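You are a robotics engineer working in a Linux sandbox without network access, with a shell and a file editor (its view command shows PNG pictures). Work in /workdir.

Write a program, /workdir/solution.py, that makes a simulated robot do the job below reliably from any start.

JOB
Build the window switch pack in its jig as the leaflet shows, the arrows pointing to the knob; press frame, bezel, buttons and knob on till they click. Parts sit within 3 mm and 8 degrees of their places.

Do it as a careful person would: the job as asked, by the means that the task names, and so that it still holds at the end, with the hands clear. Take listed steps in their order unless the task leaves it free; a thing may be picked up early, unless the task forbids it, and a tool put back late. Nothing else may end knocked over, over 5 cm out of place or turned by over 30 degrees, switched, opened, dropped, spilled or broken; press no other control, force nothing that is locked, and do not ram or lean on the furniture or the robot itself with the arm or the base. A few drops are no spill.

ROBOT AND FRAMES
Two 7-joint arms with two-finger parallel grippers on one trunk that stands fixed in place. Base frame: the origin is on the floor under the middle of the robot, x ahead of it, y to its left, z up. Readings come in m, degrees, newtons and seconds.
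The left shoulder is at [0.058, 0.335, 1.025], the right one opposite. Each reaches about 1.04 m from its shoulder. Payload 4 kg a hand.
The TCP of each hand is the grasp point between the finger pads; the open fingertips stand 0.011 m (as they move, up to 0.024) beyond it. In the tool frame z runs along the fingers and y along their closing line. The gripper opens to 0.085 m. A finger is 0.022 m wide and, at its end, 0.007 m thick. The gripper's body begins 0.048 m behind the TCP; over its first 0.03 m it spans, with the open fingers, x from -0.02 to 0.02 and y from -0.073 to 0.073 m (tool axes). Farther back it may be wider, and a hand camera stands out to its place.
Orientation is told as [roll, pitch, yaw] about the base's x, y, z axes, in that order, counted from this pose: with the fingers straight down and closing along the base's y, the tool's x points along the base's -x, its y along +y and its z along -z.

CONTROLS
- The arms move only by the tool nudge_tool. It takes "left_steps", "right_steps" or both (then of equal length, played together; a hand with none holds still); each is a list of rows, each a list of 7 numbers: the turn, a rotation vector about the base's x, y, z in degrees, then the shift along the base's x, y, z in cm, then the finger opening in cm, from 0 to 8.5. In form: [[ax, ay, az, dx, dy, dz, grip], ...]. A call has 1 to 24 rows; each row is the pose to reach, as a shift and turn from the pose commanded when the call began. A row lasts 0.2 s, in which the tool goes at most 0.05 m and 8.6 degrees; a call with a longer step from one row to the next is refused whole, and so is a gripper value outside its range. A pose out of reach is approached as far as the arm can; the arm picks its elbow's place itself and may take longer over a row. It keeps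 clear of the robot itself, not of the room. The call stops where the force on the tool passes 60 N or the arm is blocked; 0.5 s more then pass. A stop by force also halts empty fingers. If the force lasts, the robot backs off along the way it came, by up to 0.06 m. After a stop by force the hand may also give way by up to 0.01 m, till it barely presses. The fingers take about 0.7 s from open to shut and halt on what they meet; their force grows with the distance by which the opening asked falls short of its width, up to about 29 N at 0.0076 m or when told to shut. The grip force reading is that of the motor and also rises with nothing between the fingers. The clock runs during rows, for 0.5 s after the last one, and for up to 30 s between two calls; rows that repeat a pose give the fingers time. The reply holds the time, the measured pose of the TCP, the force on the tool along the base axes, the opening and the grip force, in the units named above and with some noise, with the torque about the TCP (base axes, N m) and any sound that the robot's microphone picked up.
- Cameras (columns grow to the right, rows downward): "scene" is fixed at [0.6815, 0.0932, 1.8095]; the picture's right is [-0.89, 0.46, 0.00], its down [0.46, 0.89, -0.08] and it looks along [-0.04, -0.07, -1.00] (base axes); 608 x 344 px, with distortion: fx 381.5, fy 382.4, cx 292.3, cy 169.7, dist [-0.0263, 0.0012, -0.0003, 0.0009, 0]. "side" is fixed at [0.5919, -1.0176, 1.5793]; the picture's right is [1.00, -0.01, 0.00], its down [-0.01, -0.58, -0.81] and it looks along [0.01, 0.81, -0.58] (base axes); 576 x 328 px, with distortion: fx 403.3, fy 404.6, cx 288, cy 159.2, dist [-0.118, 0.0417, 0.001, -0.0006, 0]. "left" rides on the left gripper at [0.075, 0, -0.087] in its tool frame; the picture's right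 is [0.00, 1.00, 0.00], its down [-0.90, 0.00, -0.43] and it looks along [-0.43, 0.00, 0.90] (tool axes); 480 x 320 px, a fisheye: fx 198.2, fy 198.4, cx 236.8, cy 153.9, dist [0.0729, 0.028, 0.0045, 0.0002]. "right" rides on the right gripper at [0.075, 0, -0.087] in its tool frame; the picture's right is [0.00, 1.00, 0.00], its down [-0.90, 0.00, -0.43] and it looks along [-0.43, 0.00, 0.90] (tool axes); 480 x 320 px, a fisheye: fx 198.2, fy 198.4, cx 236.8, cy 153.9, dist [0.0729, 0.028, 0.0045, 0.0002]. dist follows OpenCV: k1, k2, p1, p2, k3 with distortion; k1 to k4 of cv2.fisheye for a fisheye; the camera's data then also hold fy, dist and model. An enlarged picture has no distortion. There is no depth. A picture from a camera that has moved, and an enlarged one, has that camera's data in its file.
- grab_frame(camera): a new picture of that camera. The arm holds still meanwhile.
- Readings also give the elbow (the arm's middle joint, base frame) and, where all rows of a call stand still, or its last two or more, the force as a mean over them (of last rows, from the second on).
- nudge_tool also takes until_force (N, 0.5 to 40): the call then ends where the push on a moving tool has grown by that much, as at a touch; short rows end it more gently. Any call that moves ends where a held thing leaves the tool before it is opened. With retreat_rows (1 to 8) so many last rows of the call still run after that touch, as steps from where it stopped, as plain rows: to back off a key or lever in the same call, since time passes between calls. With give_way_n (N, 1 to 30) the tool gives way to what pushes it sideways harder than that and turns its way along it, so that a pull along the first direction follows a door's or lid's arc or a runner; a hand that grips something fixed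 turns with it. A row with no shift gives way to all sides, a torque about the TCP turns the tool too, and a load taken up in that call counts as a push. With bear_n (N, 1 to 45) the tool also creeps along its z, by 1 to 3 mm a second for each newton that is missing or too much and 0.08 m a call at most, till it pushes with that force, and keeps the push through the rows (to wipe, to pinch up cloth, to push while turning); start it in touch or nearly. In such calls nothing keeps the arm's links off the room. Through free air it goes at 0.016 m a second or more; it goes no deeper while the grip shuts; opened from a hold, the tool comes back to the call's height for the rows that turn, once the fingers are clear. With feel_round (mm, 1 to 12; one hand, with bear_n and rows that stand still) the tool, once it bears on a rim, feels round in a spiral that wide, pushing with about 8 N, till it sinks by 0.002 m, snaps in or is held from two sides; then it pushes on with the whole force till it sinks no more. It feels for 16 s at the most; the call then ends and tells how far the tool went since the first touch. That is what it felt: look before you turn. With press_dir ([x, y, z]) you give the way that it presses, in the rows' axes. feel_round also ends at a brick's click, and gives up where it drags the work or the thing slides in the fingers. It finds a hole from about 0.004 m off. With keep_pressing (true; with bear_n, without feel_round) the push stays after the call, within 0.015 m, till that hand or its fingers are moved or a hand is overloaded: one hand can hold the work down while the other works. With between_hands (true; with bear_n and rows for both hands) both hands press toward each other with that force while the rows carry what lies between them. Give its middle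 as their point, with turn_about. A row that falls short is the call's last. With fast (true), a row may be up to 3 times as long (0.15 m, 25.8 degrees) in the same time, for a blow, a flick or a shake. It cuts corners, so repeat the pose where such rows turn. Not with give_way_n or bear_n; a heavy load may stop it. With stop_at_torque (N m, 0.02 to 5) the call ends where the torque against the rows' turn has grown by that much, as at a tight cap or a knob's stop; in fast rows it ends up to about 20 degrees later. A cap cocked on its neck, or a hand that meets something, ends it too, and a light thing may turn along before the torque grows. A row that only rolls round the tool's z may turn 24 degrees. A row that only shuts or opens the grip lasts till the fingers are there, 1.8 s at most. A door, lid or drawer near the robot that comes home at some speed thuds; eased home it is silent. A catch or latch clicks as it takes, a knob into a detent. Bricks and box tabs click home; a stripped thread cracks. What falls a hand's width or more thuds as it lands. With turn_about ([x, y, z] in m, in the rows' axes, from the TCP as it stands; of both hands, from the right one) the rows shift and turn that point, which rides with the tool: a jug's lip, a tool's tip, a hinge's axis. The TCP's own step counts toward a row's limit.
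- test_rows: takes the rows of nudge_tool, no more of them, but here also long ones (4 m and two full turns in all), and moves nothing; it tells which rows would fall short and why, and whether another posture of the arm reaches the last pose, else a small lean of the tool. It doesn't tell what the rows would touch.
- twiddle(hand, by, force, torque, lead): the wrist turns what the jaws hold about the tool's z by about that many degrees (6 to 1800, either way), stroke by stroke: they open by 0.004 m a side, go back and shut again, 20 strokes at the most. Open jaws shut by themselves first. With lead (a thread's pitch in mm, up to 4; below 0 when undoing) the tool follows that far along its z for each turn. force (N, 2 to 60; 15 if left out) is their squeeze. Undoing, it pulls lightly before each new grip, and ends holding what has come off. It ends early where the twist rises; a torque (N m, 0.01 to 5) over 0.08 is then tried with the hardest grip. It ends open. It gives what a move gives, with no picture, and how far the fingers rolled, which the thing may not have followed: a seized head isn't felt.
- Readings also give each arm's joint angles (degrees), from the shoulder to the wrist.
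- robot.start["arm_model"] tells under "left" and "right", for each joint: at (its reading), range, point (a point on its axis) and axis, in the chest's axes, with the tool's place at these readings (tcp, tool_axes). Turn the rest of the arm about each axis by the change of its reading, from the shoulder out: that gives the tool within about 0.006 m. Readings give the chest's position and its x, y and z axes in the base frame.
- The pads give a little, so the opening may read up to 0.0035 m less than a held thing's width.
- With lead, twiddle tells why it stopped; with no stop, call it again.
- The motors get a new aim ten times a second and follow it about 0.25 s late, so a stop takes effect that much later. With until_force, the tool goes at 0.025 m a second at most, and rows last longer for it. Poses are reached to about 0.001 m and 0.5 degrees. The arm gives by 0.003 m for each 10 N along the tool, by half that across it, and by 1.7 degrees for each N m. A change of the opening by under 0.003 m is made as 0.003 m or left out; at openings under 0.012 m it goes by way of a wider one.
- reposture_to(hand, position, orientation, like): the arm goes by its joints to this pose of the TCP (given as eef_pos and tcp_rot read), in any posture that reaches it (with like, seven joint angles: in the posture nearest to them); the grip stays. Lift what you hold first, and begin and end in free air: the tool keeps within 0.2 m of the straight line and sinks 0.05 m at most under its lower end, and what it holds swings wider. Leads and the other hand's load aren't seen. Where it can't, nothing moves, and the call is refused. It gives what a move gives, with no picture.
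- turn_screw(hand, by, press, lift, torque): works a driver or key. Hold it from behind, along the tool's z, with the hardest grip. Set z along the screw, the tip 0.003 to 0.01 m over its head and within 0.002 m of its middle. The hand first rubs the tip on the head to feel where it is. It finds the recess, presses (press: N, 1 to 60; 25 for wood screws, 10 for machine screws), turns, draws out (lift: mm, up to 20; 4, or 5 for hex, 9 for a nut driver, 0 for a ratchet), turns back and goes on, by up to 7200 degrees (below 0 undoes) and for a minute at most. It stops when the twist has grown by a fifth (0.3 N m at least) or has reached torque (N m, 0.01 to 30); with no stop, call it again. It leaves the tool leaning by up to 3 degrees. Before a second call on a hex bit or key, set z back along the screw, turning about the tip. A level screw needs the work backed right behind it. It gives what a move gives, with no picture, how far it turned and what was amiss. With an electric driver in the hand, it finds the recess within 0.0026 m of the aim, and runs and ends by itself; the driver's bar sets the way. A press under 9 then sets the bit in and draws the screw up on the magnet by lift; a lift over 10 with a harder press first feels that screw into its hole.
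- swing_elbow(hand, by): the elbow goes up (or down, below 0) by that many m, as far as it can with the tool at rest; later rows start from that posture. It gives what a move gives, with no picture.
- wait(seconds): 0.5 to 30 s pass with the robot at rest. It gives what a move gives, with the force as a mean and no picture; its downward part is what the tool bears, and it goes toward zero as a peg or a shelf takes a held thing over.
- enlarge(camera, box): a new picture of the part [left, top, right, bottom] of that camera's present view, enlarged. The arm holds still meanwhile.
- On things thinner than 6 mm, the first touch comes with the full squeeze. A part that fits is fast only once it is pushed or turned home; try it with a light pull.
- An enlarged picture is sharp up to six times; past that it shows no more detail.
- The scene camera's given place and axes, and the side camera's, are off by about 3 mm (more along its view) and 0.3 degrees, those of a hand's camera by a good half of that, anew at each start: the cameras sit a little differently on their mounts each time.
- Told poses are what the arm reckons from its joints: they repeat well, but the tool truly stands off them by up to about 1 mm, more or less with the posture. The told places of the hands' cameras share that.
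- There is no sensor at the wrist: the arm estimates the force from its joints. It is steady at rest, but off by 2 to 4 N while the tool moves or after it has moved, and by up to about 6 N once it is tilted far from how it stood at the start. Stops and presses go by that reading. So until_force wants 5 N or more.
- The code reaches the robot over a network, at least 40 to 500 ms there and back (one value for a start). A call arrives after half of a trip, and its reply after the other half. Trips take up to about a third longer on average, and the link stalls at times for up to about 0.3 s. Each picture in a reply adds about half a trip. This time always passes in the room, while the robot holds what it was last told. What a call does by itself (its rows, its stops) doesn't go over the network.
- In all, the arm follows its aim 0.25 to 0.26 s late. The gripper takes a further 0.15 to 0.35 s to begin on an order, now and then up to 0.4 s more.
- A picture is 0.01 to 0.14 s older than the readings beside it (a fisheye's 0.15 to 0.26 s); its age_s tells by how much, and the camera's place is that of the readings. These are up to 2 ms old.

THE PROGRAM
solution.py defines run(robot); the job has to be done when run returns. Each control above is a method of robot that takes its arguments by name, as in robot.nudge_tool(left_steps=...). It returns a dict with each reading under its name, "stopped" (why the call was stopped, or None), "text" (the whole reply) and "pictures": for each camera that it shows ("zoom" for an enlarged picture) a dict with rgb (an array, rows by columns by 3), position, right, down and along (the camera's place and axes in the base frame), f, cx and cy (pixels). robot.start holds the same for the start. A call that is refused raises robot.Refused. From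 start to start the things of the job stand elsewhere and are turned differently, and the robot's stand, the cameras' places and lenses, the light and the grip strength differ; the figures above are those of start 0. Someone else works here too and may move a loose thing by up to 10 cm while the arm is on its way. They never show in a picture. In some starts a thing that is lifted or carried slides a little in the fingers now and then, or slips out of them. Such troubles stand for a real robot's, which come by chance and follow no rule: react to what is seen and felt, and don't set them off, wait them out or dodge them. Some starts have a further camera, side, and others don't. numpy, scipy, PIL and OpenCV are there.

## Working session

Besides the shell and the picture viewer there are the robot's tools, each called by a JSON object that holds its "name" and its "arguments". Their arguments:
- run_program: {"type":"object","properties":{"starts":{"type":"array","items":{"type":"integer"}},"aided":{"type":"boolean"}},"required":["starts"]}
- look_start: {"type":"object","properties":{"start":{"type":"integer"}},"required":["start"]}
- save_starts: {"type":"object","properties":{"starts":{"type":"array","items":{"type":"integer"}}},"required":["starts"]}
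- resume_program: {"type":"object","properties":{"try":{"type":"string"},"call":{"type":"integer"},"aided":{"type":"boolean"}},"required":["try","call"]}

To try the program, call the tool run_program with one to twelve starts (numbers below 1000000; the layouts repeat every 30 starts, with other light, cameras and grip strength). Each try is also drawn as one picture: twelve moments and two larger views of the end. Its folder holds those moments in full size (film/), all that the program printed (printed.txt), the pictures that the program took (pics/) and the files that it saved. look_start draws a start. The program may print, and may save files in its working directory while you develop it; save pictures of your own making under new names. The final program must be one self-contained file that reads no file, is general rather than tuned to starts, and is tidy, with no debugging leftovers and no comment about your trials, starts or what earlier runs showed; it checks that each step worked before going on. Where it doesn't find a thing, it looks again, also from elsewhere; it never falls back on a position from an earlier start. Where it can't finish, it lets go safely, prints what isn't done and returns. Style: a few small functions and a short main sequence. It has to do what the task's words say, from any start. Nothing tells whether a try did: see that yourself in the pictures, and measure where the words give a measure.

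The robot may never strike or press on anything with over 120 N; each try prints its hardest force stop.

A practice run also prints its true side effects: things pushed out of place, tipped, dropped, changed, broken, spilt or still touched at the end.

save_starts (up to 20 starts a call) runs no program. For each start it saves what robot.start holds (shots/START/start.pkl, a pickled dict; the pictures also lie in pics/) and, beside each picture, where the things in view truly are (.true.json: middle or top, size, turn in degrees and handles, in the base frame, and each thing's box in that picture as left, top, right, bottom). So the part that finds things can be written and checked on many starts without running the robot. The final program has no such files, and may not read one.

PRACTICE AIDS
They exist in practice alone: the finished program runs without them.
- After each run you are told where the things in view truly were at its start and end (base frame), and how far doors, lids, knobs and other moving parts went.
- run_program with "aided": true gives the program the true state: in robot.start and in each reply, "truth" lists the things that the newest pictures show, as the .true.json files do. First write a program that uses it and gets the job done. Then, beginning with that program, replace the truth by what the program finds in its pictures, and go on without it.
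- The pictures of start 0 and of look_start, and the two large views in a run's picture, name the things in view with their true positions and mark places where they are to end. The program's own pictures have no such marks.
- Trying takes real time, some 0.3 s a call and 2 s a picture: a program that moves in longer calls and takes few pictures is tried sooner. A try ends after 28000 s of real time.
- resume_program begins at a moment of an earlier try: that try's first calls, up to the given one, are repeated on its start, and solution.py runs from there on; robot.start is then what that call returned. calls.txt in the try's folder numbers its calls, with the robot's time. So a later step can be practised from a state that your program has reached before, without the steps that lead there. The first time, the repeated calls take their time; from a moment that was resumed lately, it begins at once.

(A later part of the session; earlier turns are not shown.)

```bash
cd /workdir && wc -l src/*.py && cat src/a_model.py
```

```text
  167 src/a_model.py
  256 src/b_vision.py
  184 src/c_hand.py
  134 src/d_explore.py
  576 src/d_job.py
   21 src/dev.py
   54 src/exp1.py
   27 src/hook.py
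 1419 total
"""Builds the window switch pack in its jig.

Lengths are in mm and angles in degrees.  A pose is a 4 x 4 matrix.  A part's own frame
lies in the middle of its underside, with x toward the knob's end of the pack and z up.
"""
import re
from dataclasses import dataclass, replace
from itertools import islice, product

import cv2
import numpy as np
from scipy import fft, ndimage
from scipy.spatial.transform import Rotation

BENCH_Z = 720.0                 # first guess; each hand measures it at the jig
WORK_AREA = (480, 960, -340, 430)
ROWS = (-58, -20, 18)           # the switches' places along the pack
SIDES = (11.5, -11.5)
SWITCHES = [(x, y) for x in ROWS for y in SIDES]


# ---------------------------------------------------------------- poses

def pose(x=0.0, y=0.0, z=0.0, yaw=0.0, turn=None):
    """A shift with a turn about z, or with the rotation vector `turn`."""
    T = np.eye(4)
    T[:3, :3] = Rotation.from_rotvec((0, 0, yaw) if turn is None else turn, degrees=True).as_matrix()
    T[:3, 3] = x, y, z
    return T


def apply(T, points):
    return np.asarray(points, float) @ T[:3, :3].T + T[:3, 3]


def inv(T):
    return np.linalg.inv(T)


def yaw_of(T):
    return np.degrees(np.arctan2(T[1, 0], T[0, 0]))


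def turn_of(T):
    return Rotation.from_matrix(T[:3, :3]).as_rotvec(degrees=True)


def up(T, height):
    return pose(z=height) @ T


def at_least(T, height):
    return up(T, max(0, height - T[2, 3]))


def between(A, B, share):
    T = pose(turn=share * turn_of(B @ inv(A))) @ A
    T[:3, 3] = A[:3, 3] + share * (B[:3, 3] - A[:3, 3])
    return T


def apart(A, B):
    """Level distance between two poses."""
    return np.linalg.norm(A[:2, 3] - B[:2, 3])


def angle(A, B):
    return np.linalg.norm(turn_of(B @ inv(A)))


# ---------------------------------------------------------------- the things' shapes

def line(a, b, step=3.0):
    """Points along an edge, each with the edge's direction."""
    a, b = np.array(a, float), np.array(b, float)
    length = np.linalg.norm(b - a)
    count = max(2, round(length / step))
    share = (np.arange(count)[:, None] + 0.7) / (count + 0.4)
    return np.hstack([a + share * (b - a), np.tile((b - a) / length, (count, 1))])


def outline(corners, z, step=3.0):
    ends = corners[1:] + corners[:1]
    return np.vstack([line((*a, z), (*b, z), step) for a, b in zip(corners, ends)])


def rect(x, y, z, length, width, step=3.0):
    signs = ((-1, -1), (1, -1), (1, 1), (-1, 1))
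    return outline([(x + i * length / 2, y + j * width / 2) for i, j in signs], z, step)


def circle(x, y, z, radius, count=12):
    a = np.arange(count) * 2 * np.pi / count
    return np.stack([x + radius * np.cos(a), y + radius * np.sin(a), 0 * a + z, -np.sin(a), np.cos(a), 0 * a], 1)


def block(x, y, length, width, bottom, top):
    return np.array([(x - length / 2, y - width / 2, bottom), (x + length / 2, y + width / 2, top)])


@dataclass(eq=False)
class Shape:
    name: str
    top: float          # height of the face that carries most of its edges
    edges: list         # visible edges, as points with directions
    solids: list        # blocks that hide other edges and stand in the fingers' way
    repeat: int = 360   # it looks the same again after this turn; 0 if it is round
    colour: str = None
    rest: float = 0.0   # height at which it is supplied, over the bench
    hull: np.ndarray = None     # corners that make up its silhouette, where that is to be matched too

    def __post_init__(self):
        self.edges = np.vstack(self.edges)
        self.size = np.linalg.norm(self.edges[:, :2], axis=1).max()
        self.small = self.size < 20


BOLTS = [(x, y) for x in (-97, 97) for y in (-28, 28)]
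JIG = Shape("jig", 16.3, [
    rect(0, 0, 16.3, 212.5, 75, 4), rect(1.15, 0, 16.3, 165.9, 49.7, 4),
    *[rect(76.5, y, 15.8, 12.4, 9.6) for y in (-18.5, 18.5)], *[circle(*b, 18.8, 4.35) for b in BOLTS],
], [block(0, 0, 212.5, 75, 0, 15.5), *[block(*b, 8, 8, 0, 20) for b in BOLTS]])
RACK = Shape("rack", 12.7, [rect(0, 0, 12.7, 179, 27.7)], [block(0, 0, 179, 27.7, 0, 12.7)], 180, "black")
SHELL = Shape("shell", 16, [
    outline([(75, 13), (75, 23), (-75, 23), (-75, -23), (75, -23), (75, -13)], 16)[:-9],
    rect(82, 0, 14, 14, 26)[:-9], rect(-57.5, 0, 16, 27, 39), rect(-20, 0, 16, 28.4, 39), rect(32.8, 0, 16, 58.2, 39),
], [block(0, 0, 150, 46, 0, 16), block(82, 0, 14, 26, 0, 14), *[block(x, 0, 5, 5, 16, 28) for x in (-39, -1, 68)]])
BOARD = Shape("circuit board", 1.9, [
    rect(0, 0, 1.9, 144, 43, 4), rect(44.2, 0, 12.7, 17.6, 16),
    *[circle(x, y, 1.9, 4.45) for x in (-57.5, -20.5, 16.5) for y in (-11.2, 11.2)],
    *[circle(x, 0, 1.9, 3.55) for x in (-40, -2, 67)],
], [block(0, 0, 144, 43, 0, 1.9), block(44.2, 0, 17.6, 16, 0, 12.7)], rest=14)
KEYPAD = Shape("keypad", 2.2, [
    rect(0, 0, 2.2, 96, 40), *[circle(x + 20, y, 6.4, 4.4, 8) for x, y in SWITCHES],
    *[circle(x, 0, 2.2, 3.4, 16) for x in (-19, 19)],
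], [block(0, 0, 96, 40, 0, 2.2)], 180, rest=14)
FRAME = Shape("guide frame", 22.6, [
    rect(0, 0, 22.6, 155, 51), *[circle(*s, 31.4, 4.7, 16) for s in SWITCHES],
    *[rect(*s, 32.2, 13.5, 13.5, 5) for s in SWITCHES],
], [block(0, 0, 155, 51, 0, 22.6), *[block(*s, 13.5, 13.5, 0, 30.5) for s in SWITCHES], block(56, 0, 10, 10, 0, 41.6)])
BEZEL = Shape("bezel", 12.3, [
    rect(0, 0, 12.3, 159.7, 55.8), *[rect(x, 0, 12.3, 23.9, 43.5) for x in ROWS], circle(56, 0, 12.3, 7.55, 20),
], [block(0, 0, 160, 56, 0, 12.3)])
PUSHER = Shape("pusher", 26.6, [circle(0, 0, 26.6, 4.5, 24)], [block(0, 0, 8, 8, 0, 26.6)], 0, "yellow", 3)
CAP = [rect(0, 0, 21, 19.7, 16.6, 2.5)], [block(0, 0, 22, 19, 0, 21)]
RING = [rect(0, 0, 21, 8.56, 8.56, 1.2), rect(0, 0, 21, 5.6, 5.6, 1.2)]
POINTER = [outline([(6.3, 0), (-0.85, 5.7), (-0.85, 2.1), (-6.5, 2.1), (-6.5, -2.1), (-0.85, -2.1), (-0.85, -5.7)], 21, 0.9)]
GREEN = Shape("green button", 21, CAP[0] + RING, CAP[1], 180, "green")
RED = Shape("red button", 21, CAP[0] + RING, CAP[1], 180, "red")
ARROW = Shape("window button", 21, CAP[0] + POINTER, CAP[1], 360, "black")
KNOB = Shape("knob", 16, [circle(0, 0, 16, 7, 32), circle(0, 0, 16, 9.6, 24)], [block(0, 0, 21, 21, 0, 16)], 0, "black")


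def turned(*rims):
    return np.vstack([circle(0, 0, z, radius, 32)[:, :3] for z, radius in rims])


# The small parts as they look from any side, once they have fallen over.
CAP_HULL = np.array([(i * x, j * y, 10.5 + k * z) for i, j, k in product((-1, 1), repeat=3)
                     for x, y, z in ((11, 8.8, 9.8), (10.3, 9.5, 9.8), (10.3, 8.8, 10.5))])
BODIES = {
    PUSHER: replace(PUSHER, edges=[circle(0, 0, 13, 1)], hull=turned((0, 3.7), (1, 4.5), (25.6, 4.5), (26.6, 3.7))),
    KNOB: replace(KNOB, edges=[circle(0, 0, 16, 7, 32)], hull=turned((0, 10.4), (0.6, 10.9), (14.4, 10.9), (16, 9.6))),
    **{shape: replace(shape, edges=[*mark, rect(0, 0, 0, 15, 15, 2.5)], hull=CAP_HULL)
       for shape, mark in ((GREEN, RING), (RED, RING), (ARROW, POINTER))},
}
```

```bash
cd /workdir && cat src/b_vision.py
```

```text
# ---------------------------------------------------------------- seeing

def lens(picture, points):
    """Pixels of points (mm) in a camera's whole, distorted picture."""
    axes = np.array([picture["right"], picture["down"], picture["along"]])
    rays = ((np.reshape(points, (-1, 3)) - 1000 * picture["position"]) @ axes.T)[None]
    K = np.array([[picture["f"], 0, picture["cx"]], [0, picture.get("fy", picture["f"]), picture["cy"]], [0, 0, 1]])
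    project = cv2.fisheye.projectPoints if picture.get("model") == "fisheye" else cv2.projectPoints
    return project(rays, np.zeros(3), np.zeros(3), K, np.array(picture.get("dist", [0.0] * 5)))[0].reshape(-1, 2)


class View:
    """An enlarged picture with its camera's pose, and the blocks known to stand before it."""

    def __init__(self, picture, mount=np.eye(4), blocks=()):
        self.told = pose(*1000 * picture["position"])
        self.told[:3, :3] = np.array([picture["right"], picture["down"], picture["along"]]).T
        self.camera = self.told @ mount
        self.f, self.centre = picture["f"], np.array([picture["cx"], picture["cy"]]) - 0.5
        self.rgb = picture["rgb"]
        self.tone = cv2.GaussianBlur(np.sqrt(255 * self.rgb.astype(np.float32)), (0, 0), 0.7)
        self.blocks = list(blocks)

    def pixels(self, points):
        rays = apply(inv(self.camera), points)
        return self.f * rays[..., :2] / np.maximum(rays[..., 2:], 1) + self.centre

    def inside(self, pixels, margin=3):
        return np.all((pixels > margin) & (pixels < np.array(self.rgb.shape[1::-1]) - 1 - margin), -1)

    def sample(self, pixels, image=None):
        at = np.float32(pixels)
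        return cv2.remap(self.tone if image is None else image, at[..., 0], at[..., 1], cv2.INTER_LINEAR,
                         borderMode=cv2.BORDER_REPLICATE)

    def scale(self, point):
        """Size of a pixel at this point, in mm."""
        return apply(inv(self.camera), point)[2] / self.f

    def sees(self, points, blocks=()):
        free = self.inside(self.pixels(points))
        for T, (low, high) in [*self.blocks, *blocks]:
            start, eye = apply(inv(T), points), apply(inv(T), self.camera[:3, 3])
            way = eye - start + 1e-9
            a, b = (low - start) / way, (high - start) / way
            enter, leave = np.minimum(a, b).max(1), np.maximum(a, b).min(1)
            free &= ~((enter < leave) & (leave * np.linalg.norm(way, axis=1) > 1.5) & (enter < 1))
        return free

    def colours(self, points):
        return colour_of(self.sample(self.pixels(points)[None], self.rgb)[0])


def colour_of(rgb):
    """The colour's name for each pixel."""
    hue, vivid, light = cv2.cvtColor(rgb.reshape(1, -1, 3), cv2.COLOR_RGB2HSV)[0].T.astype(int)
    tinted = vivid * light / 255 > np.minimum(28, 5 + 0.3 * light)
    tests = [tinted & (hue >= 90) & (hue < 125) & (light > 75), tinted & (hue >= 40) & (hue < 90),
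             tinted & (vivid > 110) & (hue >= 11) & (hue < 40), tinted & (vivid > 90) & ((hue < 11) | (hue > 150)),
             light < 125]
    return np.select(tests, ["blue", "green", "yellow", "red", "black"], "pale").reshape(rgb.shape[:-1])


def placed(shape, T):
    return [(T, solid) for solid in shape.solids]


def visible_edges(view, shape, T):
    edges = shape.edges[view.sees(apply(T, shape.edges[:, :3]), placed(shape, T))]
    if shape.hull is None:
        return edges
    ring = shape.hull[cv2.convexHull(np.float32(view.pixels(apply(T, shape.hull))), returnPoints=False)[:, 0]]
    rim = np.vstack([line(a, b, 1.5) for a, b in zip(ring, np.roll(ring, 1, 0))])
    return np.vstack([edges, rim[view.sees(apply(T, rim[:, :3]))]])


def trace(view, edges, T, span):
    """Looks across each model edge, `span` pixels either way, for the picture's own edge.

    Gives the pixels found, the directions searched, and where something was found.
    """
    at = view.pixels(apply(T, edges[:, :3]))
    along = view.pixels(apply(T, edges[:, :3] + 0.1 * edges[:, 3:])) - at
    along /= np.linalg.norm(along, axis=1, keepdims=True)
    across = along[:, ::-1] * (1, -1)
    steps = np.arange(-span - 1, span + 1.01, 0.25)
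    strips = [view.sample(at[:, None] + steps[:, None] * across[:, None] + k * along[:, None]) for k in (-1.5, 0, 1.5)]
    profile = sum(strips) / 3
    slope, steps = np.linalg.norm(profile[:, 4:] - profile[:, :-4], axis=2), steps[2:-2]
    sideways = np.linalg.norm(strips[2] - strips[0], axis=2)[:, 3:-3] / 3
    middle = slope[:, 1:-1]
    peak = (middle >= slope[:, 2:]) & (middle > slope[:, :-2]) & (middle > 2.5) & (middle > 1.8 * sideways)
    merit = peak * np.minimum(middle, 25) ** 0.7 * np.exp(-(steps[1:-1] / span) ** 2)
    row, best = np.arange(len(at)), merit.argmax(1) + 1
    a, b, c = (slope[row, best + k] for k in (-1, 0, 1))
    offset = steps[best] + 0.25 * np.clip((a - c) / np.minimum(2 * (a - 2 * b + c), -1e-6), -1, 1)
    return at + offset[:, None] * across, across, merit.max(1) > 0


def adjust(arrange, freedom, spans):
    """Fits the numbers from which arrange(numbers) lays out [(view, shape, pose)] to the pictures.

    `freedom` tells how far each number may be expected to lie from zero.
    """
    freedom = np.array(freedom, float)
    numbers = np.zeros(len(freedom))
    for span in spans:
        layout = arrange(numbers)
        edges = [visible_edges(*item) for item in layout]
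        if sum(map(len, edges)) < 6:
            break
        traces = [trace(view, e, T, span) if len(e) else None for (view, _, T), e in zip(layout, edges)]

        def misfit(trial):
            return np.concatenate([((view.pixels(apply(T, e[:, :3])) - t[0]) * t[1]).sum(1)[t[2]]
                                   for (view, _, T), e, t in zip(arrange(trial), edges, traces) if t])

        error = misfit(numbers)
        J = np.stack([(misfit(numbers + 0.01 * unit) - error) / 0.01 for unit in np.eye(len(numbers))], 1)
        step = np.zeros(len(numbers))
        for _ in range(10):
            weight = 2 / (1 + (4 * (error + J @ step) / span) ** 2)
            step = np.linalg.solve(J.T @ (J * weight[:, None]) + np.diag(freedom ** -2),
                                   -J.T @ (weight * error) - numbers / freedom ** 2)
        numbers += step
    return numbers


def nudged(T, numbers, pivot=0.0):
    """T after a small shift and turn about a point `pivot` over its origin."""
    return T @ pose(z=pivot) @ pose(*numbers[:3], turn=numbers[3:6]) @ pose(z=-pivot)


FLAT = (3, 3, 0.05, 0.02, 0.02, 5)      # freedom of a thing that stands at a known height
LOOSE = (3, 3, 3, 3, 3, 3)


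def fit(view, shape, T, freedom=FLAT, spans=(4, 3, 2, 1.5), enough=None):
    """Refines a thing's pose; gives it with the share of its edges that the picture bears out."""
    freedom = (*freedom[:5], freedom[5] if shape.repeat else 0.01)
    numbers = adjust(lambda n: [(view, shape, nudged(T, n, shape.top))], freedom, spans)
    T = nudged(T, numbers, shape.top)
    return T, support(view, shape, T, enough)


def borne_out(view, shape, T):
    """For each visible point of the shape's edges, whether the picture has an edge there."""
    edges = visible_edges(view, shape, T)
    if not len(edges):
        return np.zeros(0, bool)
    found, _, any_edge = trace(view, edges, T, 2)
    miss = np.linalg.norm(found - view.pixels(apply(T, edges[:, :3])), axis=1)
    return any_edge & (miss < max(1.0, 0.4 / view.scale(T[:3, 3])))


def support(view, shape, T, enough=None):
    hits = borne_out(view, shape, T)
    return hits.mean() * right_colour(view, shape, T) if len(hits) >= (enough or 0.25 * len(shape.edges)) else 0.0


def right_colour(view, shape, T):
    if shape.colour is None:
        return True
    radius = {PUSHER: 2.5, KNOB: 9.2, RACK: 9}.get(shape, 7.2)
    return np.mean(view.colours(apply(T, circle(0, 0, shape.top, radius, 24)[:, :3])) == shape.colour) > (0.15 if shape is KNOB else 0.5)


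def candidates(view, shape, about, reach, turn, count):
    """Likely poses within `reach` (x, y) and `turn` of `about`, by the directions of the picture's edges."""
    grain = max(view.scale(about[:3, 3]), np.max(reach) / 700, 0.3 if shape.small else 0.9)
    half = ((np.ones(2) * reach + shape.size + 10) / grain).astype(int)
    x, y = np.meshgrid(*[grain * np.arange(-h, h + 1) for h in half])
    pixels = view.pixels(apply(about, np.dstack([x, y, 0 * x + shape.top])))
    blur = max(0.3, 0.45 * grain / view.scale(about[:3, 3]))
    plan = view.sample(pixels, cv2.GaussianBlur(view.tone, (0, 0), blur))
    slope = cv2.Sobel(plan, -1, 1, 0, scale=0.125) + 1j * cv2.Sobel(plan, -1, 0, 1, scale=0.125)
    field = (slope ** 2).sum(2) / ((abs(slope) ** 2).sum(2) + 20) * view.inside(pixels)
    size = [fft.next_fast_len(n) for n in field.shape]
    spectrum = fft.fft2(field.astype(np.complex64), size)
    eye = apply(inv(about), view.camera[:3, 3])
    edges = shape.edges if np.max(reach) < 150 else shape.edges[abs(shape.edges[:, 2] - shape.top) < 3]
    turn, pitch = min(turn, shape.repeat / 2), np.degrees(1.8 * grain / shape.size)
    allowed = (abs(x) <= (np.ones(2) * reach)[0]) & (abs(y) <= (np.ones(2) * reach)[1])
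    peaks = []
    for yaw in np.linspace(-turn, turn, 2 * int(np.ceil(turn / pitch)) + 1):
        points = apply(pose(yaw=yaw), edges[:, :3])
        points = eye + (points - eye) * (eye[2] - shape.top) / (eye[2] - points[:, 2:])
        column, row = np.round(points[:, :2] / grain).astype(int).T
        stamp = np.zeros(size, np.complex64)
        np.add.at(stamp, (row, column), -((edges[:, 3] + 1j * edges[:, 4]) * np.exp(1j * np.radians(yaw))) ** 2)
        score = fft.ifft2(spectrum * fft.fft2(stamp).conj()).real[:x.shape[0], :x.shape[1]] * allowed
        tops = np.flatnonzero((score == cv2.dilate(score, np.ones((9, 9)))) & (score > 0.15 * len(edges)))
        peaks += [(score.flat[k], x.flat[k], y.flat[k], yaw) for k in tops[np.argsort(-score.flat[tops])[:count]]]
    chosen = []
    for _, *peak in sorted(peaks, reverse=True):
        if all(np.hypot(peak[0] - c[0], peak[1] - c[1]) > 3 or abs(peak[2] - c[2]) > 20 for c in chosen):
            chosen.append(peak)
            if len(chosen) == count:
                break
    return [about @ pose(x, y, 0, yaw) for x, y, yaw in chosen]


def find(view, shape, about, reach, turn=180, freedom=FLAT, count=6, least=0.5):
    """The poses near `about` in which the picture shows this shape, each with its support, best first."""
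    fits = [fit(view, shape, T, freedom) for T in candidates(view, shape, about, reach, turn, count)
            if right_colour(view, shape, T)]
    found = []
    for T, share in sorted(fits, key=lambda f: -f[1]):
        if share >= least and all(apart(T, other) > (8 if shape.small else 25) for other, _ in found):
            found.append((T, share))
    return found


def best_fit(views, shape, guesses):
    """The pose, refined from these guesses, that several views bear out best; with its support."""
    def refine(T, spans):
        numbers = adjust(lambda n: [(view, shape, nudged(T, n, shape.top / 2)) for view in views], 3 * [5] + 3 * [20], spans)
        T = nudged(T, numbers, shape.top / 2)
        return T, np.concatenate([borne_out(view, shape, T) for view in views])

    def merit(result):
        return (result[1] - 0.6).sum()

    rough = sorted([refine(T, (16, 10, 6, 3)) for T in guesses], key=merit)[-10:]
    T, hits = max([refine(T, (6, 4, 3, 2)) for T, _ in rough], key=merit)
    return T, hits.sum() / max(len(hits), 60)


def middle_of_colour(views, shape, near):
    """The middle of the lump of the shape's colour that several views show over a place on the bench."""
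    grid = near + np.moveaxis(np.mgrid[-24:25:3, -24:25:3, -6:75:3], 0, -1)
    points = grid.reshape(-1, 3)
    votes = sum(np.where(view.sees(points), view.colours(points) == shape.colour, 0.4) for view in views) / len(views)
    density = ndimage.gaussian_filter(votes.reshape(grid.shape[:3]) ** 3, shape.size / 7, mode="constant")
    lumps = ndimage.label(density > 0.75 * density.max())[0]
    return grid[lumps == lumps.flat[density.argmax()]].mean(0)


def stitch(tiles):
    """One wide picture from several enlargements of a fixed camera."""
    f = tiles[0]["f"]
    boxes = [np.array([(-t["cx"], -t["cy"]), (t["rgb"].shape[1] - t["cx"], t["rgb"].shape[0] - t["cy"])]) * f / t["f"]
             for t in tiles]
    low, high = np.min(boxes, (0, 1)), np.max(boxes, (0, 1))
    size = tuple(int(n) for n in high - low)
    total = np.zeros((size[1], size[0], 4), np.float32)
    for tile, box in zip(tiles, boxes):
        zoom, (rows, columns) = f / tile["f"], tile["rgb"].shape[:2]
        weight = np.outer(np.bartlett(rows), np.bartlett(columns))[..., None] ** 2
        shift = box[0] - low + (zoom - 1) / 2
        layer = np.float32(np.dstack([tile["rgb"] * weight, weight]))
        total += cv2.warpAffine(layer, np.array([[zoom, 0, shift[0]], [0, zoom, shift[1]]]), size)
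    rgb = np.uint8(np.clip(total[..., :3] / np.maximum(total[..., 3:], 1e-12), 0, 255))
    return dict(tiles[0], rgb=rgb, cx=-low[0], cy=-low[1])
```

```bash
cd /workdir && cat src/c_hand.py
```

```text
# ---------------------------------------------------------------- the hands

DOWN = np.diag([-1.0, 1, -1, 1])        # the tool at orientation [0, 0, 0]
WRIST = 309.5                           # from the TCP back to the wrist
ARM_REACH = 712                         # from shoulder to wrist, short of a stretched elbow
SAFE_Z = BENCH_Z + 125                  # height of the TCP on its way across the bench


class Trouble(Exception):
    """A step did not go as planned."""


def leaning(heading, lean):
    """The tool pointing down and `lean` toward `heading`, with its camera on the upper side."""
    return pose(yaw=heading - 180) @ pose(turn=(0, lean, 0)) @ DOWN


def lean_of(tool):
    return np.degrees(np.arctan2(tool[2, 0], -tool[2, 2]))


def fingertip(width):
    """How far the fingertips stand beyond the TCP at this opening."""
    return np.interp(width, (0, 22, 45, 60, 85), (24.3, 24.2, 22.0, 19.0, 11.0))


def tips_at(x, y, z, heading, lean, width):
    """The tool's pose that puts the fingertips' rear edge at this point."""
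    return pose(x, y, z) @ leaning(heading, lean) @ pose(11, 0, -fingertip(width))


def gripper_blocks(width):
    """Pads, links and body of the gripper, in the tool's frame."""
    tip, half = fingertip(width), width / 2
    blocks = [block(0, 0, 76, 80, -130, -56)]
    for side in (-1, 1):
        blocks += [block(0, side * (half + 3.5), 22, 7, tip - 20, tip),
                   block(0, side * (half + 6), 22, 12, tip - 38, tip - 20),
                   block(0, side * (0.35 * half + 35), 40, 70 - 0.7 * half, -75, tip - 40)]
    return blocks


def room(tool, opening, blocks, floor):
    """The least distance from the gripper and its camera to these blocks and the floor."""
    share = np.stack(np.meshgrid(*3 * [np.linspace(0, 1, 5)]), -1).reshape(-1, 3)
    parts = [*gripper_blocks(opening), block(75, 0, 44, 44, -115, -75)]
    points = apply(tool, np.vstack([low + share * (high - low) for low, high in parts]))
    gaps = [points[:, 2].min() - floor]
    for T, (low, high) in blocks:
        if apart(T, tool) < 220:
            local = apply(inv(T), points)
            outside = np.maximum(local - high, low - (0, 0, 20) - local)
            gaps.append(np.linalg.norm(np.maximum(outside, 0), axis=1).min())
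    return min(gaps)


class Hand:
    def __init__(self, robot, side):
        self.robot, self.side, self.sign = robot, side, 1 if side == "left" else -1
        self.shoulder = 1000 * (np.array(robot.start["chest position"]) + robot.start["arm_model"][side]["point"][1])
        self.clicked = False
        self.read(robot.start)
        self.told = self.at             # the pose last commanded, from which the rows count
        self.opening = min(85.0, self.width)
        self.fisheye = robot.start["pictures"][side]
        self.camera = inv(self.at) @ View(self.fisheye).camera
        self.load = None                # the held part's pose in the tool's frame
        self.tried = []                 # the poses in which it has reached for parts
        self.mount = np.eye(4)          # where the camera truly sits, from where it is said to
        self.home = pose(450, 450 * self.sign, BENCH_Z + 260) @ leaning(0, 25)

    def read(self, reply):
        self.reply = reply
        self.at = pose(*1000 * np.array(reply[f"{self.side}_eef_pos"]),
                       turn=Rotation.from_euler("xyz", reply[f"{self.side}_tcp_rot"], degrees=True)
                       .as_rotvec(degrees=True)) @ DOWN
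        self.width = 1000 * reply[f"{self.side}_gripper_width"]
        self.force = np.array(reply[f"{self.side}_ft_force"])
        self.clicked |= bool(re.search(r"heard:.*(snap|click)", reply.get("text", "")))
        log('heard', self.side, sound(self), level=1 if sound(self) and reply is not self.robot.start else 3)

    def stretch(self, T):
        return np.linalg.norm(apply(T, (0, 0, -WRIST)) - self.shoulder)

    def reaches(self, *poses):
        return all(330 < self.stretch(T) < ARM_REACH and self.sign * T[1, 3] > -220 and abs(yaw_of(T)) < 135
                   and -36 < lean_of(T) < 76 and abs(T[2, 1]) < 0.5 for T in poses)

    def strain(self, T):
        """How awkward a pose is: leaning far, slanting, turned far round, or over on the other hand's side."""
        return (abs(lean_of(T) - 25) / 8 + 20 * abs(T[2, 1]) + max(0, abs(yaw_of(T)) - 90) / 10
                - self.sign * T[1, 3] / 100)

    def play(self, rows, **options):
        rows = [[*map(float, row), self.opening / 10] for row in rows]
        self.read(self.robot.nudge_tool(**{f"{self.side}_steps": rows}, **options))

    def move(self, goal, pace=30, **options):
        """Goes straight to a pose, `pace` mm a row at the most; gives why it stopped short, if it did."""
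        shift, turn = goal[:3, 3] - self.told[:3, 3], turn_of(goal @ inv(self.told))
        count = int(max(np.linalg.norm(shift) / pace, np.linalg.norm(turn) / 6)) + 1
        if count > 24:
            return self.move(between(self.told, goal, 0.5), pace, **options) or self.move(goal, pace, **options)
        self.play([np.r_[turn, shift / 10] * k / count for k in range(1, count + 1)], **options)
        log('   move', self.side, goal[:3, 3], self.at[:3, 3] - goal[:3, 3], self.width, options, self.reply['stopped'], level=2 if not self.reply['stopped'] or 'as was asked' in self.reply['stopped'] else 1)
        if self.reply["stopped"]:
            got = (self.at[:3, 3] - self.told[:3, 3]) @ shift / max(shift @ shift, 1e-6)
            self.told = between(self.told, goal, got)
        else:
            self.told = goal
        if "left the tool" in (self.reply["stopped"] or ""):
            self.load = None
            raise Trouble(f"a part slipped out of the {self.side} hand")
        return self.reply["stopped"]

    def arrives(self, goal, pace=30):
        """Moves through free air, where the readings help to keep track of the commanded pose."""
        if self.move(goal, pace):
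            raise Trouble(f"the {self.side} hand was stopped on its way")
        there = np.linalg.norm((goal - self.at)[:3, 3]) < 5 and angle(goal, self.at) < 3
        log('! short', self.side, goal, self.at, yaw_of(goal), lean_of(goal), self.reply[f"{self.side}_joint angles"], level=3 if there else 1)
        self.told = between(goal, self.at, 0.2 if there else 1)
        return there

    def go(self, goal, pace=30):
        if not self.arrives(goal, pace):
            raise Trouble(f"the {self.side} hand falls short")

    def jaws(self, opening):
        self.opening = float(np.clip(opening, 0, 85))
        self.play(np.zeros((3, 6)))

    def reposture(self, goal):
        """Goes to a pose by the joints, in a posture that leaves the wrist free to turn both ways."""
        angles = Rotation.from_matrix((goal @ DOWN)[:3, :3]).as_euler("xyz", degrees=True)
        self.read(self.robot.reposture_to(hand=self.side, position=(goal[:3, 3] / 1000).tolist(),
                                          orientation=angles.tolist(), like=[0, 30, 0, 110, 0, 20, 0]))
        self.told = self.at
        log('reposture', self.side, self.at, self.reply[f"{self.side}_joint angles"], self.reply['stopped'])

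    def travel(self, goal):
        """Rises to a safe height, crosses over and sinks to the goal."""
        if apart(goal, self.at) > 45 or angle(goal, self.at) > 20:
            if self.told[2, 3] < SAFE_Z - 3:
                self.go(at_least(self.told, SAFE_Z))
            if abs(yaw_of(goal) - yaw_of(self.at)) > 150:      # the wrist can't go round the back
                self.arrives(pose(*(goal + self.at)[:2, 3] / 2, SAFE_Z) @ leaning(0, 25))
            if not self.arrives(at_least(goal, SAFE_Z)):
                self.arrives(at_least(self.told, SAFE_Z + 75))
                self.reposture(at_least(goal, SAFE_Z + 75))
            elif goal[2, 3] > SAFE_Z:
                return
        self.go(goal)

    def park(self):
        if apart(self.at, self.home) > 10:
            self.travel(self.home)
        if np.abs(self.reply[f"{self.side}_joint angles"])[[2, 4, 6]].max() > 90:
            self.reposture(self.home)

    def look(self, T, length, width, height=0.0):
        """An enlarged picture of an oblong that lies round pose T, once the arm has come to rest."""
        self.read(self.robot.wait(seconds=0.8))
        camera = self.at @ self.camera
        now = dict(self.fisheye, position=camera[:3, 3] / 1000, right=camera[:3, 0], down=camera[:3, 1],
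                   along=camera[:3, 2])
        pixels = lens(now, apply(T, rect(0, 0, height, length, width, max(length, width) / 6)[:, :3]))
        size = np.array(self.fisheye["rgb"].shape[1::-1])
        low = np.clip(pixels.min(0), (0.1, 0) * size, 0.85 * size)
        high = np.clip(pixels.max(0), low + 20, (0.9, 1) * size)
        reply = self.robot.enlarge(camera=self.side, box=[int(n) for n in (*low, *high)])
        view = View(reply["pictures"]["zoom"], self.mount, [(self.at, b) for b in gripper_blocks(self.width)])
        keep(view)
        return view

    def face(self, point, heading, lean, distance):
        """Brings the camera to face a point from this distance, leaning more if need be; tells if it could."""
        for T in [leaning(heading, more) for more in range(lean, lean + 36, 5)]:
            goal = pose(*(point - apply(T @ self.camera, (0, 0, distance)))) @ T
            if self.reaches(goal):
                self.travel(goal)
                return True
        return False
```

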